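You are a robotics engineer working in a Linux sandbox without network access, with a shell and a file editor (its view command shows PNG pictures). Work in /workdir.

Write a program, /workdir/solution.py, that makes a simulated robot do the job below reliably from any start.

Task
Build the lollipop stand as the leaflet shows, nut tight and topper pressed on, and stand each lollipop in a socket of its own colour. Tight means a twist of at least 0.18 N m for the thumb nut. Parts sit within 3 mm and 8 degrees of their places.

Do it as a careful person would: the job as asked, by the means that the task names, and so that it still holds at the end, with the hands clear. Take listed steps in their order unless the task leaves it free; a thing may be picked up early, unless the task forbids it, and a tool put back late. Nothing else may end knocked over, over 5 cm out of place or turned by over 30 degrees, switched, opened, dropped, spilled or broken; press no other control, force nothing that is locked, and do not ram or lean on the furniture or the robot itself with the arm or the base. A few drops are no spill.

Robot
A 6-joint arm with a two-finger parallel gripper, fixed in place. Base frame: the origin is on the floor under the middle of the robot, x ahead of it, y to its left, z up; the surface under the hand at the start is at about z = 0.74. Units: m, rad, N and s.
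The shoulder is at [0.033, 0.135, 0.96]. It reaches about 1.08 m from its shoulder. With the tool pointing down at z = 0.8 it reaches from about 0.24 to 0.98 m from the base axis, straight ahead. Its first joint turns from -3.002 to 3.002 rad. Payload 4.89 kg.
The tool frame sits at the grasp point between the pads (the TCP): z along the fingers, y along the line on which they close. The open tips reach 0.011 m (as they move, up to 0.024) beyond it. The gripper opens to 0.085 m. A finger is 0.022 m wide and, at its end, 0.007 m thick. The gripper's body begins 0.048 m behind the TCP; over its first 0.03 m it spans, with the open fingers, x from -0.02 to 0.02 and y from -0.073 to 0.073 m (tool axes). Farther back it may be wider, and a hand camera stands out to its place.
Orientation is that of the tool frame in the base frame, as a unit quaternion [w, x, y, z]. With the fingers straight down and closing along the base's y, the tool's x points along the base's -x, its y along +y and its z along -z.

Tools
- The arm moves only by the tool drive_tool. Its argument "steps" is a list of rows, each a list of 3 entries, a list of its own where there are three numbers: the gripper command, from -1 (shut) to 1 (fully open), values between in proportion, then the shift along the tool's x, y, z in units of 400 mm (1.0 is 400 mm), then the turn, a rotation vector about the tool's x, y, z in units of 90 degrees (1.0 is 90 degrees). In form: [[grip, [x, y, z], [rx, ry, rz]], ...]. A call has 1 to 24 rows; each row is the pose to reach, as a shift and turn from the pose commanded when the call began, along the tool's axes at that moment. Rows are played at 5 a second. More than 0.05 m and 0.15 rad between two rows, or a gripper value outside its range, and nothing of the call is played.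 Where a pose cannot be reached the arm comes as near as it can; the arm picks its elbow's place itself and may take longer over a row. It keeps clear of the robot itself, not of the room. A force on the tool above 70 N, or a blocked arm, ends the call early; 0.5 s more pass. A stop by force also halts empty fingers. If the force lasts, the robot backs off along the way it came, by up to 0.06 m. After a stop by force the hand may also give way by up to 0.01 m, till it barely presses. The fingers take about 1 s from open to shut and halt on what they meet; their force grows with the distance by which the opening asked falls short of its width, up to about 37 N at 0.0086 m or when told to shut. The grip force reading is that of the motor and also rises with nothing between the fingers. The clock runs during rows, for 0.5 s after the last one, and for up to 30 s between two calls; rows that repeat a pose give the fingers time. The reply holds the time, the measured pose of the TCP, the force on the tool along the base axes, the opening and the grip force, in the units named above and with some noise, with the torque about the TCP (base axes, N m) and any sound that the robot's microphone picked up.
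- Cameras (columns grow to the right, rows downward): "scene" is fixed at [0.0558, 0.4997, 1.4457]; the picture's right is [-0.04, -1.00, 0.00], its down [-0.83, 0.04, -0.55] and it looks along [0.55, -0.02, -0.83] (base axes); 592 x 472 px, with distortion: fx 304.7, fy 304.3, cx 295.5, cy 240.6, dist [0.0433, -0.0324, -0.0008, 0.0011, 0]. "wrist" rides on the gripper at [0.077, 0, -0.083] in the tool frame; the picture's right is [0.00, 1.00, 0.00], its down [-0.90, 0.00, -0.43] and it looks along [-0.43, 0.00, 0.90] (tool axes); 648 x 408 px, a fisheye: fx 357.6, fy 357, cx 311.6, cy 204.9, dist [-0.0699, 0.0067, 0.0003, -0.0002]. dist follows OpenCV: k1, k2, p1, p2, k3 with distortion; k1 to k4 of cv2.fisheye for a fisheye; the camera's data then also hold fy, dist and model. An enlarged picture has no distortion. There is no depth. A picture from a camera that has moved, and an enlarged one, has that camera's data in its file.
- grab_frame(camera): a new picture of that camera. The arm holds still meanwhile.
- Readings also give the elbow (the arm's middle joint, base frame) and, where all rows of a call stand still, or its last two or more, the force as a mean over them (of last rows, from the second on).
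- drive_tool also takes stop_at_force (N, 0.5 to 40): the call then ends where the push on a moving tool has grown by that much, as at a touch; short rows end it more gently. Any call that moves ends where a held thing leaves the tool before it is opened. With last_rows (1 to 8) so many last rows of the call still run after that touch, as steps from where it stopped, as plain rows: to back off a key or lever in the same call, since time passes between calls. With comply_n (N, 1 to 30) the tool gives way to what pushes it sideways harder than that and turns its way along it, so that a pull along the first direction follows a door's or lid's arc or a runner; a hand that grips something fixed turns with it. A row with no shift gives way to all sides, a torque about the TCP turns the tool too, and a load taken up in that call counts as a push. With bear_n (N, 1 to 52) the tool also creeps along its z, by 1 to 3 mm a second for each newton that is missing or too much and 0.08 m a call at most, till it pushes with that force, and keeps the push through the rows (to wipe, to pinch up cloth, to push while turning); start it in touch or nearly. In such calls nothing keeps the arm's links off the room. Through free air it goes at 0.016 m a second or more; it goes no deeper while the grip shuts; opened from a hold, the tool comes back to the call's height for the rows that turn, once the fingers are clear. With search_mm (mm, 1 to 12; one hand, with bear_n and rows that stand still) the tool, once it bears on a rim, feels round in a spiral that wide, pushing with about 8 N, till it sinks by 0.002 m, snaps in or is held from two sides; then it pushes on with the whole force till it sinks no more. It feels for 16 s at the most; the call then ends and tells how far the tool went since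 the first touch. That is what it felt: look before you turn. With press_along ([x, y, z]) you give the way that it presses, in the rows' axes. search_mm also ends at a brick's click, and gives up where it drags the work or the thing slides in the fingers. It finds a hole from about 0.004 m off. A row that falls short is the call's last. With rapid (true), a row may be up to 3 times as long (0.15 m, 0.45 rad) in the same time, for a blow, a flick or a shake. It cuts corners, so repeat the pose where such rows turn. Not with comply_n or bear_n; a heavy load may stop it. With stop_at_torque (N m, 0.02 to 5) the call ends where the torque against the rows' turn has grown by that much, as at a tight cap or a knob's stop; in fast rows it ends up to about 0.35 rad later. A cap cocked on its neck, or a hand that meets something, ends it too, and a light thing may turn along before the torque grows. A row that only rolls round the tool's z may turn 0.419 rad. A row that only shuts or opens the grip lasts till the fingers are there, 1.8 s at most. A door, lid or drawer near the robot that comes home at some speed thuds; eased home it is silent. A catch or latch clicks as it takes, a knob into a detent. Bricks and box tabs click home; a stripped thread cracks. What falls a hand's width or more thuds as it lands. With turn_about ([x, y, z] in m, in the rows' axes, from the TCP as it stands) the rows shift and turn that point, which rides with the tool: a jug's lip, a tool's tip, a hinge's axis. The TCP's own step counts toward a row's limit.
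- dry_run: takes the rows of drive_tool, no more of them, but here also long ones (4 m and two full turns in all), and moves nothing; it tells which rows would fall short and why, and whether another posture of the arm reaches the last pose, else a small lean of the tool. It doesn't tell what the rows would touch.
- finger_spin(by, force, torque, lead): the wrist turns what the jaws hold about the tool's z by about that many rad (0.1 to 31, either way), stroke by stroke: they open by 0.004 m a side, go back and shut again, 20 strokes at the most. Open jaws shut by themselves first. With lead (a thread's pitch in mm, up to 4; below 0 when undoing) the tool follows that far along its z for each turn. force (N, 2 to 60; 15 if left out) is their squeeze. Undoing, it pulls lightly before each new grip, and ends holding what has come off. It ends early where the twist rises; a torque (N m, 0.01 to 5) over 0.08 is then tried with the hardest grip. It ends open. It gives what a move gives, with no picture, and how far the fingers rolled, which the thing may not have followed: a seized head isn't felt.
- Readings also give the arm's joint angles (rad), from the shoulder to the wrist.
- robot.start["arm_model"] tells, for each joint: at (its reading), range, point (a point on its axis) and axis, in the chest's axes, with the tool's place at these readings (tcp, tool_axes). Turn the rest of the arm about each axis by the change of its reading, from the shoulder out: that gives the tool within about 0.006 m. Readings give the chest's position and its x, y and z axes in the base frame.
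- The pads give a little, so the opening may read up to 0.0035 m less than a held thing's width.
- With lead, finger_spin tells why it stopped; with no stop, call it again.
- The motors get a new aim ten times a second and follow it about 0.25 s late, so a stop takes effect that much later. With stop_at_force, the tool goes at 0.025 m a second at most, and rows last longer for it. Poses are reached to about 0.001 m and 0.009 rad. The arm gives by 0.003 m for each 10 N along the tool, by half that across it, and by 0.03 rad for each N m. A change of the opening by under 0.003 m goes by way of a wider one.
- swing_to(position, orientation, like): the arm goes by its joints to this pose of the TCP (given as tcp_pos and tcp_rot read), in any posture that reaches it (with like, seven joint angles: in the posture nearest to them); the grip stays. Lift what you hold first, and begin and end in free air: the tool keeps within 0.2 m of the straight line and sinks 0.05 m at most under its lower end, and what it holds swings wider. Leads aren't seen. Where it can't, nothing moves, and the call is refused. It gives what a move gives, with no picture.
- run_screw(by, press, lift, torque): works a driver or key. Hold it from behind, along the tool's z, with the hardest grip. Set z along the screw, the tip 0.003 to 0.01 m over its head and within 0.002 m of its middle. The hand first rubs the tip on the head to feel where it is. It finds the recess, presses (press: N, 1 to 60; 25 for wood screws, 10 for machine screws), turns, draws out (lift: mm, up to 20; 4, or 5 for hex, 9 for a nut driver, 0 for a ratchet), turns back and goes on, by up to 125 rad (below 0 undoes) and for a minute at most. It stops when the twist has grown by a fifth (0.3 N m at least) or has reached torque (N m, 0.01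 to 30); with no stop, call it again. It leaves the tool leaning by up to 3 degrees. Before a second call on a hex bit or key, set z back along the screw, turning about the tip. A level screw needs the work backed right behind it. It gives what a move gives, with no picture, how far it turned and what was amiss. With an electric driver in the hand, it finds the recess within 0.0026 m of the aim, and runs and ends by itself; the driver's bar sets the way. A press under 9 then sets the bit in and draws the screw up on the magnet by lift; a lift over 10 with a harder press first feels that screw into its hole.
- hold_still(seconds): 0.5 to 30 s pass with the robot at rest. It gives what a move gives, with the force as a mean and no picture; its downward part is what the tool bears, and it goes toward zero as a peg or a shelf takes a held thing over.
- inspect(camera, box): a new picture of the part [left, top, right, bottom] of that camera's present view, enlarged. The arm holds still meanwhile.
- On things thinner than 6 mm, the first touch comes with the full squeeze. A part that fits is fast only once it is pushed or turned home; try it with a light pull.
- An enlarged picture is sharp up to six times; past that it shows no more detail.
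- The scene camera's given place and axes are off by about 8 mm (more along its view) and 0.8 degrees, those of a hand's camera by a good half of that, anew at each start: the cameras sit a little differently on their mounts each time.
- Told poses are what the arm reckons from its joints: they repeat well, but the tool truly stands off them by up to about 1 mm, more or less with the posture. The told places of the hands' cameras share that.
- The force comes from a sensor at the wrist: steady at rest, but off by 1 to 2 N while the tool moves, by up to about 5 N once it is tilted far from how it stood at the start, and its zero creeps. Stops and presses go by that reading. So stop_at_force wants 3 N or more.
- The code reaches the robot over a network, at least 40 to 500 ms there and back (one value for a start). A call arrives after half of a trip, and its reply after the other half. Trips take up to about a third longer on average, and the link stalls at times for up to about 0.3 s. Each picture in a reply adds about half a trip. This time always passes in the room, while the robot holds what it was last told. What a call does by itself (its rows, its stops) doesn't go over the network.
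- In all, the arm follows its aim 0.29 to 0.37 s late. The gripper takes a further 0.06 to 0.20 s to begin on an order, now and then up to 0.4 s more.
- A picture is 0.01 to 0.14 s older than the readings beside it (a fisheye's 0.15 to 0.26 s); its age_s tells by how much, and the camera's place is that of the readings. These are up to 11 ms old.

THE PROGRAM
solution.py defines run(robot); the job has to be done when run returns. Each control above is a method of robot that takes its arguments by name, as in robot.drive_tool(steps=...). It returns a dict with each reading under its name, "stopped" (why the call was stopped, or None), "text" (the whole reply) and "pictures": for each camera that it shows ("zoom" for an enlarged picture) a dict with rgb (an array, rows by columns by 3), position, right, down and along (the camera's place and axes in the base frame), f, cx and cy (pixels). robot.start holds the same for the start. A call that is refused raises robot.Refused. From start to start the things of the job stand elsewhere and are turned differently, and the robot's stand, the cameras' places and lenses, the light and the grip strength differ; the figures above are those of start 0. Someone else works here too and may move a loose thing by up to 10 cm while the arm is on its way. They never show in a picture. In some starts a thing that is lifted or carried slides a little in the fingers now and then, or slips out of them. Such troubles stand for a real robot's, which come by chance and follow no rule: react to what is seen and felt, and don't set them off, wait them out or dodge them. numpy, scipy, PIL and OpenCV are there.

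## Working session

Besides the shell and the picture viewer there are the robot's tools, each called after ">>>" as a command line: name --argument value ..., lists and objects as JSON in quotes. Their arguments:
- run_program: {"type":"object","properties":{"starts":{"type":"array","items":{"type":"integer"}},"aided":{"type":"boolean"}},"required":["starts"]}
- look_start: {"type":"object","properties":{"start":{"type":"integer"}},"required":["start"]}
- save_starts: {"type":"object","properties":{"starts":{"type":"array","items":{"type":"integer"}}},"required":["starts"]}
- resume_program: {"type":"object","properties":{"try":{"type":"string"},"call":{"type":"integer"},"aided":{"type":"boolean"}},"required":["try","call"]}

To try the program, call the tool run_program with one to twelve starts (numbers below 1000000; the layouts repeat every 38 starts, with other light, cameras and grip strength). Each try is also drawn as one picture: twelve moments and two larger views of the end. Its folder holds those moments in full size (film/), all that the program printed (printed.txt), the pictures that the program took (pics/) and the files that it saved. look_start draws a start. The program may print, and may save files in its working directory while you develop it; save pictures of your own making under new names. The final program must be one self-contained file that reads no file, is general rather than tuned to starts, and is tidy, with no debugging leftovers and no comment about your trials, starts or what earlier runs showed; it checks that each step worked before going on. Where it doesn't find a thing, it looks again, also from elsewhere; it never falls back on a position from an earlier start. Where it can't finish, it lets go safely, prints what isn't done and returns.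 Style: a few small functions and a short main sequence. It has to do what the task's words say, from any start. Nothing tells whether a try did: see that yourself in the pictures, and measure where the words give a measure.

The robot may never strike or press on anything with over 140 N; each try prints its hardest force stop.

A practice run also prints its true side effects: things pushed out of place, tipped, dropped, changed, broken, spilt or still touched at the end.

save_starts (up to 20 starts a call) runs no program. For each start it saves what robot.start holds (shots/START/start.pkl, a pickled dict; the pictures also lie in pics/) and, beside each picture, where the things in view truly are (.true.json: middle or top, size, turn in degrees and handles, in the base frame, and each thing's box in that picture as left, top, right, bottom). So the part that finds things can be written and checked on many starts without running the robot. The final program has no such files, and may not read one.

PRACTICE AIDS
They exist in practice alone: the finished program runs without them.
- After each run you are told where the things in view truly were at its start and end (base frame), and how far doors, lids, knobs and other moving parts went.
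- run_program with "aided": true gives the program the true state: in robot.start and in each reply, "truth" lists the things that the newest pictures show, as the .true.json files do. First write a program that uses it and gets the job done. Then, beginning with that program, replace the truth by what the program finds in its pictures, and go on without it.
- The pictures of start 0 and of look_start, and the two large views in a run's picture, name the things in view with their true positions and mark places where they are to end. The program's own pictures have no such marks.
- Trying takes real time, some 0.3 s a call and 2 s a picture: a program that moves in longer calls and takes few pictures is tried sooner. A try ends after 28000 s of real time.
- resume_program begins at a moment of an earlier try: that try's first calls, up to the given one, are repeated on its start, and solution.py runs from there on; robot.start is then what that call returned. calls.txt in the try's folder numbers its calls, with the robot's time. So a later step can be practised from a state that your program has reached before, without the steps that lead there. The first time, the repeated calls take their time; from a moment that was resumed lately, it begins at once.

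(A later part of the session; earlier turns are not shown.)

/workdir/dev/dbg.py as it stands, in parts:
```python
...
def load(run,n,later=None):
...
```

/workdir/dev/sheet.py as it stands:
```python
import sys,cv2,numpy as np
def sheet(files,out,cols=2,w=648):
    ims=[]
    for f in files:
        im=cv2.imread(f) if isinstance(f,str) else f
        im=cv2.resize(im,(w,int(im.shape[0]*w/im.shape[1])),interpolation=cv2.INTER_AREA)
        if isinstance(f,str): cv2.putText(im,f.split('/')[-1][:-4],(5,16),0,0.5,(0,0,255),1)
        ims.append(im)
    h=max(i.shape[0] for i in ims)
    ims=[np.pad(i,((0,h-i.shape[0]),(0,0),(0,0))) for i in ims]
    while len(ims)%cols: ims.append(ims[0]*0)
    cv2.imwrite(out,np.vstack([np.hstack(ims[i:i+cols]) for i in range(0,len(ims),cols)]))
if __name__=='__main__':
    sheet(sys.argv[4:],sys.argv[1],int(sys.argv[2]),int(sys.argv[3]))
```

```bash
cd /workdir; cat dev/src/55_scene.py; cat dev/x_debug.py
```

```text
# ---------------------------------------------------------------- what is where

class Scene:
    """The fixtures, the stand with all that is on it, and the loose parts."""

    def __init__(self, views, foot):
        self.rack, self.tray, self.leaflet, self.wall = find_fixtures(views)
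        self.foot, self.stand, self.loose, self.doubts, self.failed_grips = foot, [foot], [], [], []
        self.bare = bare_places(views)
        self.discover(views)

    def things(self, but=None):
        return [thing for thing in [self.rack, self.tray, self.leaflet, self.wall] + self.stand + self.loose
                if thing is not but]

    @property
    def tiers(self):
        return [thing for thing in self.stand if thing.kind.sockets]

    def stand_before(self, kind):
        """The stand as it may be by the time that a part of this kind has its turn."""
        stand = [Thing(part, shifted(self.foot.pose, height * UP)) for part, height in STACK.items()
                 if height < STACK.get(kind, 1)]
        sockets = free_sockets([], stand) if kind.is_lollipop else {}
        return stand + [Thing(lollipop, spot.pose) for lollipop, spots in sockets.items() for spot in spots]

    def loose_parts(self, kind):
        return [thing for thing in self.loose if thing.kind is kind]

    def missing(self, kind):
        """How many parts of a kind are in no known place."""
        return kind.count - sum(thing.kind is kind for thing in self.stand + self.loose)

    def relief(self):
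        """For crossing the table: it also clears loose parts that have been moved unseen."""
        return Relief(solids_of(self.things(but=self.wall)), TABLE + 0.07)

    def unhidden(self, view, thing):
        """The view without what may stand in front of a thing."""
        others = solids_of(other for other in self.things(but=self.wall) if other is not thing)
        return view.behind(points for points in others if points[:, 2].max() > thing.middle[2]
                           and 0 < view.depth(points.mean(0)) < view.depth(thing.middle))

    def discover(self, views):
        """Look for the parts whose places are not known."""
        counts = {kind: self.missing(kind) for kind in LOOSE}
        views = [view.behind(solids_of(self.stand + [self.leaflet])) for view in views]
        found = [thing for view in views for kind in LOOSE if counts[kind] > 0 for thing in sightings(view, kind)
                 if apart(thing.middle, SHOULDER) < 1.15 and not any(overlap(thing, other) for other in self.loose)]
        for thing in found:
            thing.score -= 0.12 * self.doubted(thing)
        for thing in likeliest([thing for thing in found if thing.score > 0.3], counts):
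            again = refit(thing, views, 0.006)
            self.loose.append(again if again.score > 0.5 else thing)

    def observe(self, view):
        """Bring the loose parts up to date with a view."""
        for thing in list(self.loose):
            if view.shows(thing.middle) and (clear := self.unhidden(view, thing)).shows(thing.middle):
                seen = refit(thing, [clear], 0.006) if view.depth(thing.middle) < 0.3 else None
                if seen and seen.score > 0.7:
                    thing.pose = seen.pose
                elif is_gone(thing, clear):
                    self.loose.remove(thing)
        self.discover([view])

    def confirm(self, thing, view):
        """Make sure of a thing from close by: it may have been moved, or lie otherwise than it seemed."""
        clear = self.unhidden(view, thing)
        seen = refit(thing, [clear], 0.008)
        for other in sightings(clear, thing.kind):
            if other.score > seen.score + 0.06 and overlap(other, thing):
                seen = other
        if seen.score > max(0.72 - 0.06 * self.doubted(thing), 0.5):
            thing.pose = seen.pose
        else:
            self.loose.remove(thing)
            self.doubts.append(thing)
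        self.observe(view)
        if thing not in self.loose:
            raise Trouble(f"the {thing.kind.name} is not where it was")

    def doubted(self, thing):
        return sum(doubt.kind is thing.kind and overlap(thing, doubt) for doubt in self.doubts)

    def shape_among(self, things, pose):
        """The shape of these things in a pose's frame, with all else that may hide them."""
        return [Piece(piece.colour if thing in things else None, apply(inv(pose), piece.points))
                for thing in dict.fromkeys(things + self.stand + self.loose) for piece in thing.pieces]

    def fit_stand(self, views, guess, reach):
        """Move the stand as a whole to where the views show it, if they do."""
        shape = [Piece(None if thing.kind.is_lollipop else piece.colour, apply(inv(self.foot.pose), piece.points))
                 for thing in self.stand for piece in thing.pieces]
        pose, score = fit(shape, guess, views, (0.005, 0.005, 0.0005, 1e-6, 1e-6, 0.05), reach)
        if score > 0.5:
            change = pose @ inv(self.foot.pose)
            for thing in self.stand:
                thing.pose = change @ thing.pose
        return score > 0.5

    def find_stand(self, views):
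        """Find the stand, wherever it has been pushed, and how its tiers are turned."""
        tiers = self.tiers
        for tier in tiers:
            tier.pose = frame(along(self.foot.pose, STACK[tier.kind]), tier.pose[:3, :3])
        if not self.fit_stand(views, self.foot.pose, 0.005):
            shifts = 0.008 * np.array(list(product(range(-15, 16), range(-15, 16), [0])))
            yaws = np.radians(np.arange(-90, 90, 8) if tiers else [0])
            guesses = np.concatenate([shifted(pose, shifts) for pose in spun(self.foot.pose, yaws)])
            shape = self.shape_among(tiers or [self.foot], self.foot.pose)
            match = sum(colour_match(view, guesses, shape) for view in views)
            if not self.fit_stand(views, guesses[match.argmax()], 0.015):
                raise Trouble("the stand is not in sight")
        for tier in tiers:
            self.fit_part(tier, views, 0.008)
        if not tiers:
            self.foot.pose = find_post(self.foot.pose, views).pose

    def fit_part(self, thing, views, reach):
        """Refine the pose of a part of the stand, or of the rack, if the views show it."""
        play = (0.002, 0.002, 0.001, 0.003, 0.003, 0.06)
        pose, score = fit(self.shape_among([thing], thing.pose), thing.pose, views, play, reach)
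        if score > 0.45:
            thing.pose = pose
        return score > 0.45

    def fit_host(self, host, view):
        """Refine the pose of what a part is to go on or in."""
        if host is self.foot and self.fit_stand([view], host.pose, 0.005):
            self.fit_part(host, [view], 0.003)
        elif host is self.foot or not self.fit_part(host, [view], 0.005):
            raise Trouble(f"the {host.kind.name} is not where it was")

    def shows(self, thing, views):
        """Whether the views show a part in its place on the stand. A lollipop may lean in its socket."""
        shape = [piece._replace(colour=None) if piece.colour == "grey" else piece
                 for piece in self.shape_among([thing], thing.pose)]
        lean, reach, enough = (0.05, 0.007, 0.25) if thing.kind.is_lollipop else (0.01, 0.004, 0.45)
        return fit(shape, thing.pose, views, (0.001, 0.001, 0.001, lean, lean, 0.05), reach)[1] > enough

    def halts(self, kind, relief):
        """Free spots where a part may be left for a while: upright, in the rack or on the table, or lying."""
        free = self.bare[(relief.rise(self.bare[:, None], max(0.07, kind.radius + 0.02)) < 0.001)
                         & (apart(self.bare, self.foot.middle) > 0.2 + kind.radius)]
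        places = []
        for place in free[np.argsort(abs(apart(free, SHOULDER) - 0.55) + 0.3 * apart(free, self.foot.middle))]:
            if len(places) < 3 and all(apart(place, other) > 0.1 for other in places):
                places.append(place)
        spots = [Spot(frame(place)) for place in places] if not kind.is_lollipop else [
            Spot(frame(mouth - SOCKET_DEPTH * UP), self.rack, SOCKET_DEPTH) for _, mouth in RACK.sockets
            if relief.rise(apply(self.rack.pose, mouth), 0.016) < 0.002]
        for place, (tilt, height), yaw in product(places, kind.rests, (-1.5, 0, 1.5)):
            if on_its_side(tilt):
                axes = turn((bearing(place - SHOULDER) + yaw) * UP) @ turn([0, tilt, 0])
                spots.append(Spot(frame(place + height * UP + 0.02 * axes[:, 2] * [1, 1, 0], axes)
                                  @ frame(-kind.middle * UP)))
        return spots


def free_sockets(stand, tiers):
    """For each kind of lollipop, the empty sockets of its colour on these tiers."""
    free = {}
    for tier in tiers:
        for colour, mouth in tier.kind.sockets:
            spot = Spot(frame(mouth - SOCKET_DEPTH * UP), tier, SOCKET_DEPTH)
            if all(apart(place_of(spot.pose), thing.middle) > 0.02 for thing in stand):
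                free.setdefault(LOLLIPOPS[colour], []).append(spot)
    return free


def is_gone(thing, view):
    """Whether the view shows bare table or board where a thing should be."""
    ring = thing.middle + 0.75 * thing.kind.radius * heading(np.arange(12) * np.pi / 6)
    own, table, wood = (colour_at(view, colour, ring).mean() for colour in (thing.kind.colour, "table", "wood"))
    return own < 0.25 and table + wood > 0.6


def roughly_find_foot(arm):
    """Where the foot is: from the fixed camera, or else from a sweep with the hand's."""
    picture = arm.robot.start["pictures"]["scene"]
    for angle in np.array([0, 0.5, -0.5, 1, -1, 1.5, -1.5, 0]) + bearing(place_of(arm.pose)):
        for spot in round_patches(View(picture, white_balance([picture])), FOOT, TABLE + FOOT.middle):
            return spot
        arm.travel(lookout(0.6 * heading(angle) + TABLE * UP, 1.24), ALOFT)
        picture = arm.snap()[0]
    raise Trouble("the foot is not in sight")


def survey(arm):
    """Look the table over with shut fingers, and measure the camera's own pose on the way."""
    arm.gap = 0
    foot = roughly_find_foot(arm)
    for turned in (0, 0.15, -0.15):
        try:
            shots = []
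            for pose in foot_poses(foot) + survey_poses(foot, turned):
                arm.travel(pose, ALOFT)
                shots.append(arm.snap())
            arm.fix, arm.balance = np.eye(4), white_balance([shot[0] for shot in shots])
            views, tips = [View(shot[0], arm.balance) for shot in shots], [apply(shot[1], SHUT_TIPS)[0] for shot in shots]
            foot = next((place_of(disc) for disc in map(find_foot, views[::-1]) if disc is not None), foot)
            arm.fix, disc = calibrate(views[:5], tips, find_fingertips(views, views[0].project(tips[0])))
            views = [arm.view(*shot) for shot in shots]
            return Scene(views, find_post(disc, views[:5]))
        except Trouble as trouble:
            failure = trouble
    raise failure


# ================================================================ development only
import pickle as _pickle, time as _time, os as _os, traceback as _tb
_log = open("log.txt", "w", buffering=1)
_state = dict(n=0, calls=0, clock=0, arm=None, scene=None, im=None, view=None)
np.set_printoptions(precision=1, suppress=True, linewidth=200)


def _say(*a):
    print(f"[{_state['calls']:4d} {_state['clock']:6.1f}]", *a, file=_log)


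def _wrap(owner, name):
    def deco(new):
        old = owner[name] if isinstance(owner, dict) else getattr(owner, name)
        def both(*a, **k):
            return new(old, *a, **k)
        if isinstance(owner, dict):
            owner[name] = both
        else:
            setattr(owner, name, both)
    return deco


def _mm(v):
    return np.asarray(v) * 1000


def _lean(hold):
    a = -axis_of(hold)
    return np.degrees([np.arctan2(a[0], a[2]), np.arcsin(a[1])])


@_wrap(Arm, "call")
def _(old, self, control, **k):
    _state["arm"] = self
    _state["calls"] += 1
    if _state["clock"] > 2300:
        raise SystemError("out of time")
    r = old(self, control, **k)
    _state["clock"] = r.get("clock", _state["clock"])
    _state["truth"] = r.get("truth")
    _state.setdefault("twists", []).append(r.get("wrist_torque", [0, 0, 0])[2])
    if "out of reach" in r.get("text", ""):
        _say("  ?? SHORT", r["text"].partition("out of reach")[2].partition("\n")[0])
    if _state["calls"] == 1:
        _say(list(r))
    heard = [l for l in r.get("text", "").split("\n") if "heard" in l]
    if r.get("stopped") or heard or control == "finger_spin":
        _say("   ", control, "STOP" if r.get("stopped") else "", (r.get("stopped") or "").split(": the force on the tool changed")[0], heard or "", "F", r.get("contact_force"), "z", r.get("tcp_pos")[2], "w", r.get("width"), r["text"].split("\n")[0][:150] if control == "finger_spin" else "")
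    return r


@_wrap(Arm, "snap")
def _(old, self, *a):
    shot = old(self, *a)
    _state["n"] += 1
    _os.makedirs("shots", exist_ok=True)
    scene = _state["scene"]
    pack = lambda things: [(t.kind.name, t.pose.copy()) for t in things]
    pic = dict(shot[0], rgb=cv2.imencode(".png", shot[0]["rgb"])[1])
    _pickle.dump(dict(pic=pic, tool=shot[1], width=shot[2], fix=self.fix, balance=self.balance, truth=_state["truth"],
                      held=pack([self.held] if self.held else []), calls=_state["calls"],
                      scene=scene and dict(fixtures=pack(scene.things()[:4]), stand=pack(scene.stand), loose=pack(scene.loose), bare=scene.bare, failed=list(scene.failed_grips))),
                 open(f"shots/{_state['n']:03d}.pkl", "wb"))
    return shot


@_wrap(Scene, "__init__")
def _(old, self, *a):
    old(self, *a)
    _state["scene"] = self
    _say("scene: foot", _mm(place_of(self.foot.pose)), "yaw", np.degrees(bearing(self.foot.pose[:3, 0])).round(1), round(self.foot.score, 2),
         "fixtures", [round(t.score, 2) for t in self.things()[:3]], "loose", len(self.loose),
         [(t.kind.name, round(t.score, 2)) for t in self.loose if t.score < 0.75], "fix", _mm(place_of(_state["arm"].fix)), np.degrees(rotvec_of(_state["arm"].fix[:3, :3])))


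@_wrap(Scene, "confirm")
def _(old, self, thing, view):
    before, known = thing.pose, list(self.loose)
    seen = refit(thing, [self.unhidden(view, thing)], 0.008)
    _say(f"  #{_state['n']} confirm", thing.kind.name, f"s {seen.score:.2f} moved", _mm(seen.middle - thing.middle), f"tilt {np.degrees(tilt_of(seen.pose)):.0f}")
    old(self, thing, view)
    if np.linalg.norm(seen.middle - thing.middle) > 0.003 or abs(tilt_of(seen.pose) - tilt_of(thing.pose)) > 0.2:
        _say("  ?? RESEEN", thing.kind.name, _mm(thing.middle - seen.middle), f"tilt {np.degrees(tilt_of(thing.pose)):.0f}")


@_wrap(Scene, "observe")
def _(old, self, view):
    known = list(self.loose)
    old(self, view)
    gone, new = [t for t in known if t not in self.loose], [t for t in self.loose if t not in known]
    if gone or new:
        _say(f"  #{_state['n']} observe: gone", [(t.kind.name, _mm(t.middle).round()) for t in gone], "new", [(t.kind.name, _mm(t.middle).round(), round(t.score, 2)) for t in new])


@_wrap(Scene, "fit_host")
def _(old, self, host, view):
    before, _state["fits"] = host.pose, []
    try:
        old(self, host, view)
    finally:
        _say(f"       host {host.kind.name}", _mm(place_of(host.pose) - place_of(before)), "turn", np.degrees(rotvec_of(host.pose[:3, :3] @ before[:3, :3].T)), "s", _state["fits"])


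@_wrap(globals(), "fit")
def _(old, *a):
    r = old(*a)
    _state.setdefault("fits", []).append(round(float(r[1]), 2))
    return r


@_wrap(globals(), "measure_hold")
def _(old, arm):
    before, _state["fits"] = arm.held, []
    try:
        return old(arm)
    finally:
        h, k = arm.held, arm.held.kind
        _say(f"  #{_state['n']} hold s", _state["fits"], "grip", _mm(along(h.pose, k.grip)), "lean", _lean(h.pose), "tip moved", _mm(place_of(h.pose) - place_of(before.pose)), f"w {arm.width * 1000:.1f}")
        if np.linalg.norm(place_of(h.pose) - place_of(before.pose)) > 0.004:
            _say("  ?? HOLD CHANGED", k.name, _mm(place_of(h.pose) - place_of(before.pose)), f"#{_state['n']}")


@_wrap(globals(), "grasp")
def _(old, arm, scene, thing, grip):
    _say("   grasp", "BY STICK" * (grip.kind is not thing.kind), f"cost {grip.cost:.1f} gap {grip.gap * 1000:.0f} lean", _lean(inv(grip.tool) @ thing.pose).round(), f"tool tilt {180 - np.degrees(tilt_of(grip.tool)):.0f}")
    return old(arm, scene, thing, grip)


@_wrap(globals(), "pick")
def _(old, arm, scene, thing, goals):
    _say("PICK", thing.kind.name, _mm(thing.middle).round(), f"tilt {np.degrees(tilt_of(thing.pose)):.0f}", "goals", len(goals))
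    return old(arm, scene, thing, goals)


@_wrap(globals(), "lower")
def _(old, arm, spot, tool):
    r = old(arm, spot, tool)
    _say("   lower on" if r else "  ?? MISSED", spot.host.kind.name if spot.host else "table", f"short {(arm.pose[2, 3] - tool[2, 3]) * 1000:.1f} raised {((tool @ arm.held.pose)[2, 3] - spot.pose[2, 3]) * 1000:.1f}", "side", _mm(place_of(arm.pose) - place_of(tool))[:2], arm.held.kind.name)
    return r


@_wrap(Scene, "shows")
def _(old, self, thing, views):
    _state["fits"] = []
    r = old(self, thing, views)
    if len(views) == 1 or _state["fits"][-1] < 0.7:
        _say(f"  #{_state['n']} shows", thing.kind.name, r, _state["fits"])
    return r


@_wrap(globals(), "runs_into_socket")
def _(old, arm, spot):
    r = old(arm, spot)
    _say(f"  #{_state['n']}", "in socket" if r else "?? NOT IN SOCKET", spot.host.kind.name)
    return r


@_wrap(globals(), "twist_home")
def _(old, *a):
    _state["twists"] = []
    r = old(*a)
    _say("   twist", r, _state["twists"])
    return r


@_wrap(Scene, "find_stand")
def _(old, self, views):
    _state["fits"], before = [], [(t, t.pose) for t in self.stand if t.kind.keyed]
    try:
        old(self, views)
    finally:
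        _say(f"  #{_state['n']} find_stand", _state["fits"][:4], [(_mm(place_of(t.pose) - place_of(p)), np.degrees(rotvec_of(t.pose[:3, :3] @ p[:3, :3].T))[2].round(1).item()) for t, p in before])


@_wrap(globals(), "tighten")
def _(old, arm, scene):
    old(arm, scene)
    _say("   nut at", _mm(place_of(scene.stand[-1].pose) - place_of(scene.foot.pose)), _state["fits"][-2:])


@_wrap(globals(), "move_part")
def _(old, arm, scene, thing, goals):
    r = old(arm, scene, thing, goals)
    _say(f"  #{_state['n']} left", thing.kind.name, "at goal" if r else "at halt")
    return r


def _trouble(self, *a):
    Exception.__init__(self, *a)
    _say("!! TROUBLE", *a)


Trouble.__init__ = _trouble


@_wrap(globals(), "run")
def _(old, robot):
    t = _time.time()
    try:
        old(robot)
    except Exception:
        _say(_tb.format_exc())
        print("CRASH")
    _say(f"END real {_time.time() - t:.0f}s cpu {_time.process_time():.0f}s pictures {_state['n']}")
```

```bash
cd /workdir; cat dev/src/60_job.py; cat dev/dbg.py dev/t_post2.py dev/edit.py dev/t_mix.py dev/sum.sh dev/lg.sh
```

```text
# ---------------------------------------------------------------- picking up and putting down

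NUDGES = 0.0012 * np.array([(0, 0), (0, 0), (1, 0), (-1, 0), (0, 1), (0, -1), (2, 0), (-2, 0)])


def backed_off(tool, rise=0.0):
    return shifted(tool, rise * UP - BACK_OFF * axis_of(tool))


def approach(arm, scene, tool):
    if close_to(tool, arm.pose):
        arm.slide(tool)
    else:
        arm.travel(tool, scene.relief())


def measure_hold(arm):
    """See how the held part sits between the fingers. Returns the view without that part."""
    kind = arm.held.kind
    view = arm.look(NEAR if kind.is_lollipop else WIDE)
    seen = fit_held(Thing(kind, arm.pose @ arm.held.pose), arm.pose, view)
    if seen.score < 0.5:
        raise Trouble(f"the {kind.name} is not seen in the hand")
    arm.held = Thing(kind, inv(arm.pose) @ seen.pose, seen.score)
    return view.behind(solids_of([seen]))


def grasp(arm, scene, thing, grip):
    """Feel the way down to a grip, shut the fingers and lift."""
    kind, nearly = grip.kind, shifted(grip.tool, -0.008 * axis_of(grip.tool))
    scene.failed_grips.append(grip.tool)
    rows = line([arm.aim, backed_off(grip.tool), nearly], 0.005) + line([nearly, grip.tool], 0.002)
    if arm.drive(rows, stop_at_force=5):
        if np.linalg.norm(place_of(arm.pose) - place_of(grip.tool)) > 0.004:
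            raise Trouble(f"something is in the way of the fingers at the {kind.name}")
        arm.slide(shifted(arm.pose, 0.001 * UP))
    arm.set_gap(0)
    scene.loose.remove(thing)
    if not max(kind.width - 0.005, kind.width / 2) < arm.width < kind.width + 0.003:
        arm.set_gap(grip.gap)
        raise Trouble(f"the fingers did not close on the {kind.name}")
    scene.failed_grips.pop()
    arm.held = Thing(kind, inv(arm.pose) @ thing.pose)
    if kind.reversible and axis_of(arm.held.pose)[0] > 0.35:
        arm.held = arm.held.reversed
    arm.slide(within_reach(shifted(arm.aim, 0.07 * UP)))


def pick(arm, scene, thing, goals):
    """Take a thing up, after a close look at it. Returns the spots that it may go to."""
    for looks in range(4):
        grip, spots = plan_pick(scene, thing, goals, arm.pose)
        if grip.cost == np.inf:
            raise Trouble(f"there is no way to grip the {thing.kind.name}")
        arm.gap, above = grip.gap, within_reach(backed_off(grip.tool, 0.045))
        settled = looks == 3 or looks > 0 and close_to(above, arm.pose)
        approach(arm, scene, above)
        if settled:
            break
        scene.confirm(thing, arm.look())
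    grasp(arm, scene, thing, grip)
    measure_hold(arm)
    return spots


def standoff(arm, scene, spot, tool):
    """A pose near a spot from which the camera sees both the held part and where it is to go. Over a
    tier, it sees the end of a stick against the socket's colour."""
    if spot.host in (None, scene.rack):
        return shifted(tool, (spot.depth + 0.03) * UP)
    if spot.host is not scene.foot:
        sight = apply(tool, EYE)[0] - place_of(spot.pose)
        return shifted(tool, (spot.depth - 0.006) * UP + 0.02 * sight / sight[2])
    aside = unit(-tool[:3, 0] * [1, 1, 0]) * (0.015 if arm.held.kind.keyed else arm.held.kind.radius + 0.015)
    return within_reach(made_safe(shifted(tool, (spot.depth + 0.02) * UP + aside), scene.relief(), arm.points))


def lower(arm, spot, tool):
    """Feel the way down to a tool pose, slowly where the part may meet an edge. Returns whether the
    part is so far on its way that it can only end on its seat."""
    kind, edges = arm.held.kind, np.array([spot.depth, spot.depth + POST_TOP - STUD_TOP, 0])
    heights = [spot.depth + 0.005]
    while heights[-1] > -0.001:
        heights.append(max(heights[-1] - (0.0015 if abs(edges - heights[-1]).min() < 0.008 else 0.005), -0.001))
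    rows = [shifted(tool, height * UP) for height in heights]
    arm.slide(shifted(tool, (arm.aim[2, 3] - tool[2, 3]) * UP), rows[0])
    arm.sounds = ""
    arm.drive(rows, stop_at_force=4 if kind.is_lollipop else 8)
    short = arm.pose[2, 3] - tool[2, 3]
    if kind.is_lollipop and spot.host:
        return short < spot.depth / 2 and (spot.host.kind is RACK or runs_into_socket(arm, spot))
    return short < max(0.004, edges[1] - 0.012) or "snap" in arm.sounds


def runs_into_socket(arm, spot):
    """Whether the held lollipop's pale stick is seen to cover a coloured socket's mouth, but not its wall."""
    view, mouth = arm.look(NEAR), along(spot.pose, spot.depth)
    away = unit((mouth - place_of(view.camera)) * [1, 1, 0])
    middles = mouth + [0.003 * away, -0.0072 * away - 0.002 * UP]
    rgb = sample(view.rgb, view.project(middles + np.linspace(-0.004, 0.004, 17)[:, None, None] * np.cross(UP, away)))
    saturation = cv2.blur(1 - rgb.min(-1) / (rgb.max(-1) + 1), (1, 3))
    at_mouth, at_wall = saturation.min(0) / saturation[:, 1].max()
    return at_mouth < 0.6 and at_wall > 0.5


def press_home(arm):
    """Press the topper down, harder until it has been heard to snap on."""
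    for force in (12, 20, 28):
        arm.drive(line([arm.aim, shifted(arm.aim, -0.012 * UP)], 0.001), stop_at_force=force)
        if "snap" in arm.sounds:
            return
    raise Trouble("the topper does not snap on")


def let_go(arm, gap):
    """Open the fingers and back away; a part that could roll off first comes to rest between them."""
    held, arm.held = arm.held, None
    if tilt_of(arm.pose @ held.pose) > 0.5:
        arm.set_gap(min(gap, held.kind.width + 0.006))
        arm.call("hold_still", seconds=2)
    arm.set_gap(gap)
    arm.slide(backed_off(arm.aim), within_reach(backed_off(arm.aim, 0.04)))


def put(arm, scene, spots):
    """Carry the held part to the best of these spots and leave it there. Returns that spot."""
    kind, seen, nudges = arm.held.kind, None, list(NUDGES)
    for _ in range(2 * len(NUDGES)):
        grip, spot = plan_put(scene, kind, arm.held.pose, spots, arm.pose)
        if grip.cost == np.inf or not nudges:
            break
        near = standoff(arm, scene, spot, grip.tool)
        if spot is seen and close_to(near, arm.pose, 0.005):
            nudge = unit(grip.tool[:3, :2].T * [1, 1, 0]).T @ nudges.pop(0)
            if lower(arm, spot, shifted(grip.tool, nudge)):
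                if kind is TOPPER and spot.host:
                    press_home(arm)
                let_go(arm, grip.gap)
                return spot
            arm.slide(shifted(arm.aim, (near[2, 3] - arm.aim[2, 3]) * UP), near)
            spot.onward += 0 if spot.host else HALT_COST
        approach(arm, scene, near)
        view, seen = measure_hold(arm), spot
        if spot.host:
            scene.fit_host(spot.host, view)
    raise Trouble(f"the {kind.name} does not go into its place")


def move_part(arm, scene, thing, goals):
    """Pick a thing up, put it on a goal or a halt, and see that it stays. Returns whether it was a goal."""
    kind, spot = thing.kind, put(arm, scene, pick(arm, scene, thing, goals))
    view, thing = arm.look(), Thing(kind, spot.pose)
    if spot not in goals:
        scene.loose.append(thing)
        scene.confirm(thing, view)
    elif scene.shows(thing, [view]):
        scene.stand.append(thing)
    else:
        raise Trouble(f"the {kind.name} did not stay where it was put")
    return spot in goals


def withdraw(arm, scene):
    """Get the hand away from whatever it was at, and set down on the bare table what it holds."""
    arm.slide(within_reach(shifted(arm.aim, 0.05 * UP) if arm.held else backed_off(arm.aim, 0.03)))
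    if arm.held:
        kind = arm.held.kind
        halts = [spot for spot in scene.halts(kind, Relief(solids_of(scene.things()))) if not spot.host]
        if not halts:
            raise Trouble(f"there is no room to set the {kind.name} down")
        grip = plan_put(scene, kind, arm.held.pose, halts, arm.pose)[0]
        place = place_of(halts[0].pose) * [1, 1, 0] + (TABLE + tip_reach(kind.width) + 0.002) * UP
        tool = grip.tool if grip.cost < np.inf else tool_pose(place, -UP, np.float64(0))
        arm.travel(shifted(tool, 0.09 * UP), ALOFT)
        arm.drive(line([arm.aim, tool], 0.002), stop_at_force=4)
        scene.loose.append(Thing(LOLLIPOPS.get(kind.colour, kind), arm.pose @ arm.held.pose))
        let_go(arm, kind.width + 0.018)


def review(arm, scene):
    """Look at the stand from all sides and bring the scene up to date. Returns the views."""
    views, arm.gap = [], 0
    for pose in foot_poses(place_of(scene.foot.pose)):
        arm.travel(pose, ALOFT)
        views.append(arm.look())
    scene.find_stand(views)
    scene.stand = [thing for thing in scene.stand if not thing.kind.is_lollipop or scene.shows(thing, views)]
    for view in views:
        scene.observe(view)
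    return views


def take_stock(arm, scene):
    """Withdraw and review, again if that meets with trouble itself."""
    for _ in range(3):
        try:
            withdraw(arm, scene)
            return review(arm, scene)
        except Trouble as trouble:
            failure = trouble
    raise failure


# ---------------------------------------------------------------- the job

TRIES = 12
TIGHT = 0.26  # N m at the wrist, with a margin for its sensor and for the nut's rubbing


def seek(arm, scene, kind):
    """The loose parts of a kind. If none is known, look for one all over the table."""
    foot = place_of(scene.foot.pose)
    for pose in survey_poses(foot, 0.1) + survey_poses(foot, -0.5) + survey_poses(foot, 0.5):
        if not scene.loose_parts(kind):
            arm.gap = 0
            arm.travel(pose, ALOFT)
            scene.observe(arm.look())
    if not scene.loose_parts(kind):
        raise DeadEnd(f"the {kind.name} is not in sight")
    return scene.loose_parts(kind)


def route_cost(arm, scene, thing, goals, without=()):
    scene = copy(scene)
    scene.loose = [other for other in scene.loose if other not in without]
    return plan_pick(scene, thing, goals, arm.pose)[0].cost


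def next_move(arm, scene, kind, goals):
    """The thing to move next and its goals: a part of this kind, or else a neighbour that blocks it."""
    things = seek(arm, scene, kind)
    costs = [route_cost(arm, scene, thing, goals) for thing in things]
    if min(costs) < np.inf:
        return things[np.argmin(costs)], goals
    for thing in things:
        near = sorted((other for other in scene.loose if other is not thing and apart(other.middle, thing.middle) < 0.15),
                      key=lambda other: apart(other.middle, thing.middle))
        for blockers in [[other] for other in near] + [near]:
            if route_cost(arm, scene, thing, goals, blockers) < np.inf:
                for other in blockers:
                    if route_cost(arm, scene, other, []) < np.inf:
                        return other, []
    arm.gap = 0
    arm.travel(lookout(things[0].middle, 1.06), ALOFT)
    scene.confirm(things[0], arm.look())
    raise DeadEnd(f"there is no way to grip the {kind.name}")


def bring(arm, scene, kind, goals):
    """Take a part of this kind to one of the goals, through halts and troubles as they come."""
    failure, tries = None, 0
    while tries < TRIES:
        try:
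            if failure:
                views = take_stock(arm, scene)
                for thing in (Thing(kind, goal.pose) for goal in goals):
                    if scene.missing(kind) > 0 and scene.shows(thing, views):
                        scene.stand.append(thing)
                        return
            if move_part(arm, scene, *next_move(arm, scene, kind, goals)):
                return
            failure, tries = None, tries + 1
        except Trouble as trouble:
            failure, tries = trouble, tries + trouble.tries
    raise Trouble(failure or f"the {kind.name} was set down too often")


def is_trapped(scene, thing):
    """Whether the stand, as it grows, would make a loose thing hard or impossible to grip."""
    fixtures = [scene.rack, scene.leaflet, scene.foot]
    now, later = (pick_options(thing, solids_of(fixtures + more)).cost.min() for more in ([], scene.stand_before(thing.kind)))
    return later > now + 5


def make_room(arm, scene):
    """Move away what lies close by the foot or behind it, while it can still be reached."""
    for _ in range(TRIES):
        trapped = [thing for thing in scene.loose if is_trapped(scene, thing) and route_cost(arm, scene, thing, []) < np.inf]
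        if not trapped:
            return
        try:
            move_part(arm, scene, trapped[0], [])
        except Trouble:
            take_stock(arm, scene)


def spin_nut(arm, scene, tool):
    """Spin the nut down its thread until it begins to bear."""
    arm.gap = NUT.width + 0.016
    arm.travel(shifted(tool, 0.04 * UP), scene.relief())
    arm.drive(line([arm.aim, tool], 0.003), stop_at_force=5)
    for _ in range(4):
        if arm.call("finger_spin", by=31, force=15, torque=0.12, lead=1.0)["stopped"]:
            break
    arm.aim = arm.pose


def twist_home(arm, tool):
    """Turn the nut on in small steps, pressing so that the stand stays put. Returns whether the
    wrist came to bear the twist that makes it tight."""
    arm.slide(tool, spun(tool, -2.0))
    idle, borne = arm.torque, 0
    arm.set_gap(0)
    arm.drive(2 * [shifted(arm.aim, -0.002 * UP)])
    for _ in range(80):
        if borne < 2:
            arm.drive(2 * [spun(arm.aim, 0.05)])
            borne += arm.torque - idle > TIGHT
    arm.set_gap(NUT.width + 0.016)
    arm.aim = arm.pose
    arm.slide(shifted(arm.aim, 0.06 * UP))
    return borne == 2


def tighten(arm, scene):
    """Make the nut tight, and see that it has come all the way down."""
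    nut = scene.stand[-1]
    for _ in range(3):
        tool = tool_pose(along(scene.foot.pose, NUT_TIGHT + 0.028), -UP, np.float64(0))
        spin_nut(arm, scene, shifted(tool, 0.003 * UP))
        tight = twist_home(arm, tool)
        views = take_stock(arm, scene)
        guesses = [shifted(scene.foot.pose, height * UP) for height in (NUT_TIGHT, STACK[NUT])]
        nut.pose = best_fit(NUT.shape, guesses, views, (0.0005, 0.0005, 0.003, 1e-6, 1e-6, 1e-6), 0.004)[0]
        if tight and nut.pose[2, 3] - guesses[0][2, 3] < 0.0025:
            return
    raise Trouble("the thumb nut does not get tight")


def build_stand(arm, scene):
    for kind, height in STACK.items():
        if kind is LARGE_TIER:
            make_room(arm, scene)
        bring(arm, scene, kind, [Spot(frame(height * UP), scene.foot, STUD_TOP - height)])
        if kind is NUT:
            tighten(arm, scene)


def fill_tier(arm, scene, tier):
    """Stand lollipops in a tier, the easiest first."""
    given_up = set()
    while free := {kind: goals for kind, goals in free_sockets(scene.stand, [tier]).items() if kind not in given_up}:
        kind = min(free, key=lambda kind: min([route_cost(arm, scene, thing, free[kind])
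                                               for thing in scene.loose_parts(kind)], default=np.inf))
        try:
            bring(arm, scene, kind, free[kind])
        except Trouble:
            given_up.add(kind)
            take_stock(arm, scene)


def stand_lollipops(arm, scene):
    """Fill the lower tier, then the upper one, and see that every socket has its lollipop."""
    for _ in range(2):
        for tier in scene.tiers:
            fill_tier(arm, scene, tier)
        take_stock(arm, scene)
        if not free_sockets(scene.stand, scene.tiers):
            return
    raise Trouble("not every socket has its lollipop")


def give_up(arm, scene, trouble):
    """Let go safely and say what is not done."""
    placed = [thing.kind for thing in scene.stand] if scene else []
    print(f"Not done: {trouble}. Still to place:", ", ".join(kind.name for kind in LOOSE if placed.count(kind) < kind.count))
    try:
        withdraw(arm, scene)
    except Trouble as another:
        print(f"The hand is not clear: {another}")


def run(robot):
    arm, scene = Arm(robot), None
    try:
        scene = survey(arm)
        build_stand(arm, scene)
        stand_lollipops(arm, scene)
    except Trouble as trouble:
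        give_up(arm, scene, trouble)
from devlib import *
exec(load_src('60'))
np.set_printoptions(precision=1,suppress=True,linewidth=200)
KINDS={k.name:k for k in LOOSE+[FOOT,RACK,TRAY,LEAFLET,WALL]}
def un(l): return [Thing(KINDS[n],p) for n,p in l]
class FakeArm(Arm):
    def __init__(s,d):
        s.pose=s.aim=d['tool']; s.width=d['width']; s.fix=d['fix']; s.balance=d['balance']; s.held=(un(d['held']) or [None])[0]
def load(run,n,later=None):
    d=pickle.load(open(glob.glob(f'/workdir/runs/{run}/shots/{n:03d}.pkl')[0],'rb'))
    d['pic']['rgb']=cv2.imdecode(d['pic']['rgb'],1)
    e=d if later is None else pickle.load(open(glob.glob(f'/workdir/runs/{run}/shots/{later:03d}.pkl')[0],'rb'))
    if later: d.update(fix=e['fix'],balance=e['balance'])
    arm=FakeArm(d); sc=None
    if e['scene']:
        sc=Scene.__new__(Scene); sc.rack,sc.tray,sc.leaflet,sc.wall=un(e['scene']['fixtures']); sc.stand=un(e['scene']['stand']); sc.foot=sc.stand[0]; sc.loose=un(e['scene']['loose']); sc.bare=e['scene']['bare']; sc.doubts=[]; sc.failed_grips=[]
    if arm.balance is None: arm.balance=white_balance([d['pic']])
    return arm,sc,arm.view(d['pic'],d['tool'],d['width'])
def draw(v,things,reach=0.002,im=None):
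    if im is None:
        im=np.clip(v.rgb*(110/v.level),0,255).astype('u1')[:,:,::-1].copy()
        cv2.drawContours(im,cv2.findContours(v.blind,cv2.RETR_LIST,cv2.CHAIN_APPROX_NONE)[0],-1,(255,255,0),1)
    for t in things:
        if t.kind is WALL: continue
        e=match_edges(v,t.pose,t.kind.shape,reach); p=v.project(apply(t.pose,e.points)); m=abs(misses(e,t.pose))
        for q,c,x in zip(p,e.clear,m): cv2.circle(im,tuple((q*8).round().astype(int)),8,(0,255,0) if c and x<1.2 else (0,255,255) if c else (0,0,255),-1,cv2.LINE_AA,3)
    return im
def show(run,ns,cols=3,w=648,later=None):
    ims=[]
    for n in ns:
        arm,sc,v=load(run,n,later); th=(sc.things() if sc else [])+([Thing(arm.held.kind,arm.pose@arm.held.pose)] if arm.held else [])
        im=draw(v,th); cv2.putText(im,str(n),(5,25),0,.8,(0,0,255),2); ims.append(im)
    sheet(ims,'/workdir/tmp/a.png',cols,w)
if __name__=='__main__':
    ns=list(map(int,sys.argv[2:])); show(sys.argv[1],ns,3,648 if len(ns)<=3 else 540)
from dbg import *
run=sys.argv[1]; n=int(sys.argv[2]); later=max(n,13)
arm,sc,v=load(run,n,later); views=[load(run,m,later)[2] for m in range(n-4,n+1)]
foot=sc.foot; ims=[]
print([(round(float(np.degrees(bearing(p[:3,0]))),1),round(s,2)) for p,s in (fit(POST_END,q,views,(0.0005, 0.0005, 0.0005, 1e-6, 1e-6, 0.2), 0.003) for q in spun(foot.pose,np.radians(np.arange(0,180,15))))])
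for v in views:
    c=v.project(along(foot.pose,0.165)); k=5
    im=np.clip(v.rgb*(110/v.level),0,255).astype('u1')[:,:,::-1]
    M=np.float32([[k,0,200-k*c[0]],[0,k,200-k*c[1]]]); im=cv2.warpAffine(im,M,(400,400),flags=cv2.INTER_CUBIC)
    e=match_edges(v,foot.pose,POST_END if len(sys.argv)<4 else [p._replace(points=p.points+0.16*UP) for p in COLLAR.shape],0.001); p=v.project(apply(foot.pose,e.points)); m=misses(e,foot.pose)
    for q,cl,x,nn in zip(p,e.clear,m,e.normals):
        cv2.circle(im,tuple(((q-c)*k+200).round().astype(int)),2,(0,255,0) if cl and abs(x)<1.2 else (0,255,255) if cl else (0,0,255),-1)
    ims.append(im)
sheet(ims,sys.argv[4] if len(sys.argv)>4 else '/workdir/tmp/a.png',5,400)
def sub(p,*pairs):
    p='/workdir/dev/'+('' if p.startswith('x_') else 'src/')+p; s=open(p).read()
    for a,b in pairs:
        assert s.count(a)>=1,(p,a)
        s=s.replace(a,b)
    open(p,'w').write(s)
def cut(p,start,end,new):
    p='/workdir/dev/'+('' if p.startswith('x_') else 'src/')+p; s=open(p).read(); a=s.index(start); b=s.index(end,a+1) if end else len(s)
    open(p,'w').write(s[:a]+new+s[b:])
from dbg import *
ims=[]
for a in sys.argv[1:]:
    run,n,*later=a.split(':'); arm,sc,v=load(run,int(n),int(later[0]) if later else None)
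    th=([t for t in sc.things()] if sc else [])+([Thing(arm.held.kind,arm.pose@arm.held.pose)] if arm.held else [])
    im=draw(v,th); cv2.putText(im,a[4:],(5,25),0,.8,(0,0,255),2); ims.append(im)
sheet(ims,'/workdir/tmp/a.png',3,648 if len(ims)<=3 else 600)
#!/bin/bash
for d in /workdir/runs/$1_*; do echo "== $(basename $d) $(grep END $d/log.txt | cut -c1-70)"; grep -E '!!|\?\?|Error' $d/log.txt | sed -e 's/ lollipop/-l/g' -e 's/  */ /g' -e 's/\[ /[/g' -e 's/\.[0-9]\] /] /' -e 's/ raised.*\]//' -e 's/TROUBLE the //' | cut -c1-100 | head -${2:-14}; grep -E 'twist (True|False)' $d/log.txt | sed -e 's/.*twist/ twist/' -e 's/0\.//g' -e 's/,//g' | awk '{printf " %s %s n=%d ...", $1,$2,NF-2; for(i=NF-9;i<=NF;i++) printf " %s",$i; print ""}'; done
#!/bin/bash
# lg.sh RUN 'from pattern' [n]
sed -n "/$2/,\$p" /workdir/runs/$1/log.txt | sed -e 's/drive_tool STOP stopped in row \([0-9]*\): the force on the tool changed.*got/STOP row \1/' -e 's/ lollipop/-l/g' -e 's/array//g' -e 's/  */ /g' -e 's/\[ /[/g' -e 's/\.[0-9]\] /] /' | cut -c1-170 | head -${3:-60}
```

```bash
cd /workdir/dev; cat devlib.py | head -60; python t_post2.py 025_start10 5; ls ../runs/ | tr '\n' ' '; ls ../shots | tr '\n' ' '
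```

```text
import sys,pickle,glob,os
sys.path.insert(0,'/workdir/dev')
from sheet import sheet
def load_src(upto='99'):
    src=''.join(open(f).read() for f in sorted(glob.glob('/workdir/dev/src/*.py')) if os.path.basename(f)[:2]<=upto)
    open('/workdir/tmp/allsrc.py','w').write(src); return compile(src,'/workdir/tmp/allsrc.py','exec')
def cam_of(pic):
    import numpy as np
    from scipy.spatial.transform import Rotation
    T=np.eye(4); T[:3,:3]=Rotation.from_matrix(np.column_stack([pic['right'],pic['down'],pic['along']])).as_matrix(); T[:3,3]=pic['position']; return T
def truth_of(s):
    t=s['truth']; return t['things'] if isinstance(t,dict) else t
[(46.6, 0.54), (57.2, 0.51), (74.5, 0.45), (91.6, 0.42), (103.4, 0.39), (121.9, 0.27), (137.0, 0.33), (154.1, 0.31), (169.4, 0.41), (-176.4, 0.49), (-160.4, 0.47), (-141.4, 0.58)]
003_start0 004_start0 005_start30 005_start35 005_start4 005_start5 006_start0 006_start1 006_start15 006_start19 006_start2 006_start27 006_start29 006_start3 006_start31 006_start33 006_start35 006_start9 007_start0 008_start0 009_start0 010_start0 011_start0 011_start20 011_start5 012_start0 013_start0 013_start1 014_start0 014_start1 014_start2 014_start5 015_start0 015_start1 015_start2 015_start35 015_start5 016_start2 017_start2 018_start2 019_start1 020_start1 021_start1 022_start1 023_start1 023_start2 023_start29 023_start35 023_start6 024_start1 025_start10 025_start29 025_start35 025_start7 025_start8 0 1 10 11 12 13 14 15 16 17 18 19 2 20 21 22 23 24 25 26 27 28 29 3 30 31 32 33 34 35 36 37 4 5 6 7 8 9 
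```

View /workdir/tmp/a.png

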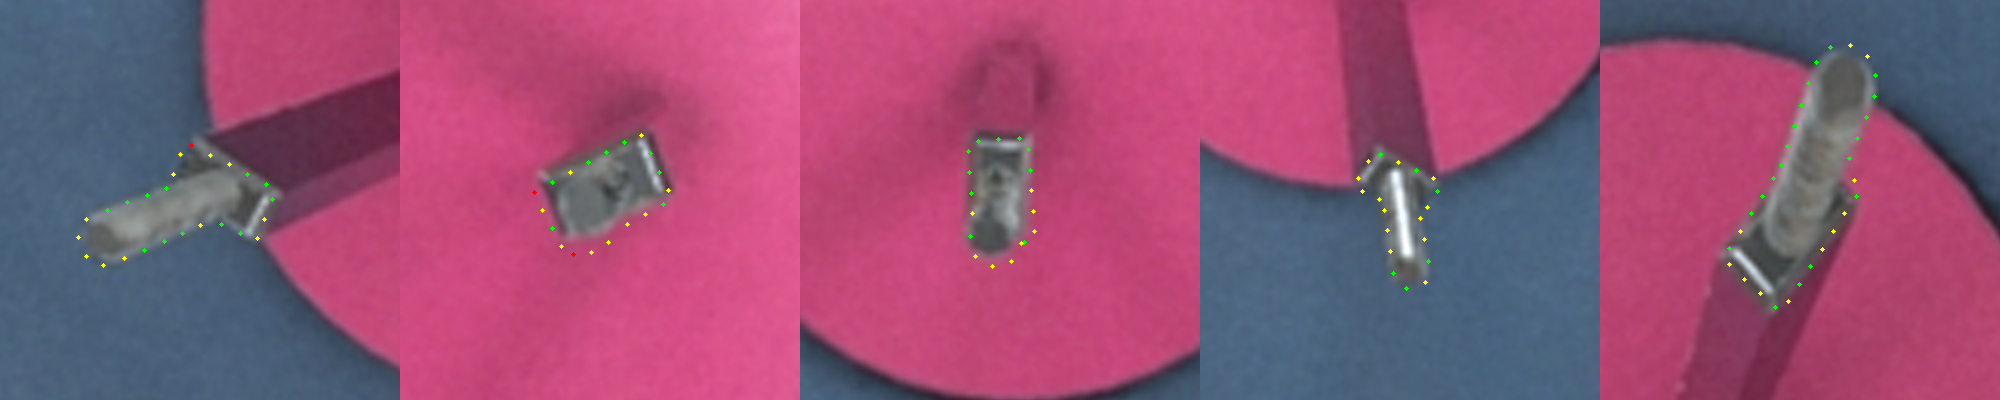

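```bash
cd /workdir/dev; cat t_post.py | head -30; python - <<'E'
import json,glob
f=glob.glob('/workdir/shots/10/pics/*scene*.true.json')[0]
d=json.load(open(f)); t=d['things'] if isinstance(d,dict) else d
for x in t: print({k:v for k,v in x.items() if k!='box'})
E
grep -h "scene:" ../runs/02[35]_*/log.txt ../runs/015_*/log.txt | cut -c1-220
```

```text
from dbg import *
run=sys.argv[1]; vs=[load(run,n,13) for n in range(1,6)]; sc=vs[0][1]; views=[v[2] for v in vs]
for y in range(0,180,15):
    p,s=fit(POST_END,spun(sc.foot.pose,np.radians(y)),views,(0.0005, 0.0005, 0.0005, 1e-6, 1e-6, 0.2),0.003); print(y,round(np.degrees(bearing(p[:3,0]))%180,1),round(s,2),end='; ')
ims=[]
for v in views:
    c=v.project(along(sc.foot.pose,.12)).astype(int); im=np.clip(v.rgb*110/v.level,0,255).astype('u1')[:,:,::-1]
    ims.append(cv2.resize(np.pad(im,((60,60),(60,60),(0,0)))[c[1]:c[1]+120,c[0]:c[0]+120],None,fx=3,fy=3,interpolation=cv2.INTER_CUBIC))
sheet(ims,'../tmp/a.png',5,360)
{'name': 'stand foot', 'centre': [0.415, 0.474, 0.837], 'size': [0.14, 0.14, 0.194], 'yaw': -140.0, 'tilt': 0, 'foot_top_z': [0.74, 0.934]}
{'name': 'large tier', 'centre': [0.284, 0.652, 0.755], 'size': [0.176, 0.176, 0.03], 'yaw': -42.0, 'tilt': 0, 'foot_top_z': [0.74, 0.77]}
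{'name': 'small tier', 'centre': [0.458, 0.78, 0.755], 'size': [0.11, 0.11, 0.03], 'yaw': -36.0, 'tilt': 0, 'foot_top_z': [0.74, 0.77]}
{'name': 'short sleeve', 'centre': [0.107, 0.457, 0.751], 'size': [0.027, 0.027, 0.022], 'yaw': -97.0, 'tilt': 0, 'foot_top_z': [0.74, 0.762]}
{'name': 'long sleeve', 'centre': [0.234, 0.93, 0.77], 'size': [0.027, 0.027, 0.06], 'yaw': 176.0, 'tilt': 0, 'foot_top_z': [0.74, 0.8]}
{'name': 'collar', 'centre': [0.525, 0.923, 0.744], 'size': [0.028, 0.028, 0.008], 'yaw': -179.0, 'tilt': 0, 'foot_top_z': [0.74, 0.748]}
{'name': 'lollipop', 'centre': [0.564, 0.316, 0.752], 'size': [0.027, 0.027, 0.094], 'yaw': -40.0, 'tilt': 88, 'foot_top_z': [0.731, 0.772]}
{'name': 'lollipop', 'centre': [0.832, 0.188, 0.748], 'size': [0.027, 0.027, 0.094], 'yaw': 133.0, 'tilt': 82, 'foot_top_z': [0.726, 0.771]}
{'name': 'lollipop', 'centre': [0.538, 0.353, 0.752], 'size': [0.027, 0.027, 0.094], 'yaw': -89.0, 'tilt': 88, 'foot_top_z': [0.737, 0.767]}
{'name': 'lollipop', 'centre': [0.637, 0.222, 0.754], 'size': [0.027, 0.027, 0.094], 'yaw': 69.0, 'tilt': 79, 'foot_top_z': [0.729, 0.779]}
{'name': 'lollipop', 'centre': [0.426, 0.243, 0.748], 'size': [0.027, 0.027, 0.094], 'yaw': 113.0, 'tilt': 82, 'foot_top_z': [0.729, 0.768]}
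{'name': 'lollipop', 'centre': [0.553, 0.116, 0.748], 'size': [0.027, 0.027, 0.094], 'yaw': -87.0, 'tilt': 82, 'foot_top_z': [0.726, 0.771]}
{'name': 'lollipop', 'centre': [0.658, 0.391, 0.755], 'size': [0.027, 0.027, 0.094], 'yaw': -93.0, 'tilt': 80, 'foot_top_z': [0.731, 0.779]}
{'name': 'lollipop', 'centre': [0.553, 0.602, 0.748], 'size': [0.027, 0.027, 0.094], 'yaw': -132.0, 'tilt': 82, 'foot_top_z': [0.726, 0.771]}
{'name': 'lollipop', 'centre': [0.611, 0.474, 0.748], 'size': [0.027, 0.027, 0.094], 'yaw': 141.0, 'tilt': 82, 'foot_top_z': [0.726, 0.771]}
{'name': 'lollipop', 'centre': [0.829, 0.338, 0.748], 'size': [0.027, 0.027, 0.094], 'yaw': 96.0, 'tilt': 82, 'foot_top_z': [0.726, 0.771]}
[  25   52.8] scene: foot [452.2 400.9 738.2] yaw 127.9 0.74 fixtures [0.76, 0.5, 0.69] loose 17 [] fix [-3.2  1.5 -8.5] [ 0.2  0.6 -0.3]
[  25   40.2] scene: foot [448.1 306.2 739. ] yaw 59.5 0.74 fixtures [0.75, 0.63, 0.6] loose 17 [] fix [-4.6 -3.8 -6.1] [ 0.3 -0.2  0. ]
[  25   53.1] scene: foot [546.9 500.3 739.6] yaw 110.5 0.73 fixtures [0.81, 0.71, 0.61] loose 17 [('collar', 0.57)] fix [4.4 2.1 0.1] [0.2 0.4 0.2]
[  25   46.1] scene: foot [446.  339.2 740.3] yaw 149.5 0.74 fixtures [0.69, 0.7, 0.56] loose 17 [('purple lollipop', 0.53)] fix [0.4 1.8 8.8] [-0.1 -0.1 -0.1]
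[  25   42.6] scene: foot [379.4 466.9 740.7] yaw 166.8 0.67 fixtures [0.81, 0.72, 0.56] loose 17 [] fix [ 1.9 -1.  -3.5] [ 0.2  0.4 -0.2]
[  25   51.4] scene: foot [415.7 474.5 741.4] yaw 46.5 0.5 fixtures [0.77, 0.59, 0.51] loose 15 [] fix [-3.3  1.  -4.6] [-0.2  0.3 -0.1]
[  25   53.1] scene: foot [546.8 500.3 739.6] yaw 106.7 0.73 fixtures [0.81, 0.72, 0.58] loose 17 [('collar', 0.57)] fix [4.5 2.1 0.1] [0.2 0.4 0.2]
[  25   46.1] scene: foot [446.1 339.2 739.9] yaw 146.4 0.72 fixtures [0.67, 0.71, 0.57] loose 17 [('purple lollipop', 0.55)] fix [0.2 1.8 9.2] [-0.1 -0.1 -0.1]
[  25   44.0] scene: foot [294.2 442.7 738.8] yaw 152.2 0.78 fixtures [0.63, 0.51, 0.47] loose 17 [('orange lollipop', 0.68), ('large tier', 0.74), ('green lollipop', 0.69), ('purple lollipop', 0.72)] fix [ 0.1 -0.5  3.8
[  24   41.7] scene: foot [ 665.4 -159.5  741.3] yaw -1.4 0.55 fixtures [0.71, 0.68, 0.51] loose 17 [('green lollipop', 0.68)] fix [ 2.   2.9 -0.1] [-0.1  0.3 -0.2]
[  25   46.1] scene: foot [551.7 480.2 739.6] yaw 134.3 0.69 fixtures [0.83, 0.58, 0.72] loose 17 [('thumb nut', 0.67)] fix [1.6 0.6 1.9] [-0.1  0.1  0.3]
[  25   52.8] scene: foot [452.1 400.9 737.8] yaw 122.4 0.76 fixtures [0.73, 0.5, 0.71] loose 17 [] fix [-3.3  1.1 -8.2] [ 0.2  0.6 -0.3]
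[  25   40.3] scene: foot [448.3 306.2 739.1] yaw 59.3 0.73 fixtures [0.76, 0.61, 0.64] loose 17 [] fix [-4.7 -3.5 -6.3] [ 0.4 -0.2  0.1]
[  25   46.2] scene: foot [446.2 339.5 740.2] yaw 153.5 0.69 fixtures [0.7, 0.69, 0.58] loose 17 [('purple lollipop', 0.56)] fix [0.3 1.8 9. ] [-0.1 -0.1 -0.1]
[  25   47.3] scene: foot [572.7 378.1 739.2] yaw 48.7 0.71 fixtures [0.77, 0.69, 0.67] loose 17 [('topper', 0.73)] fix [ 5.6 -2.2  8.4] [-0.  -0.  -0.6]
```

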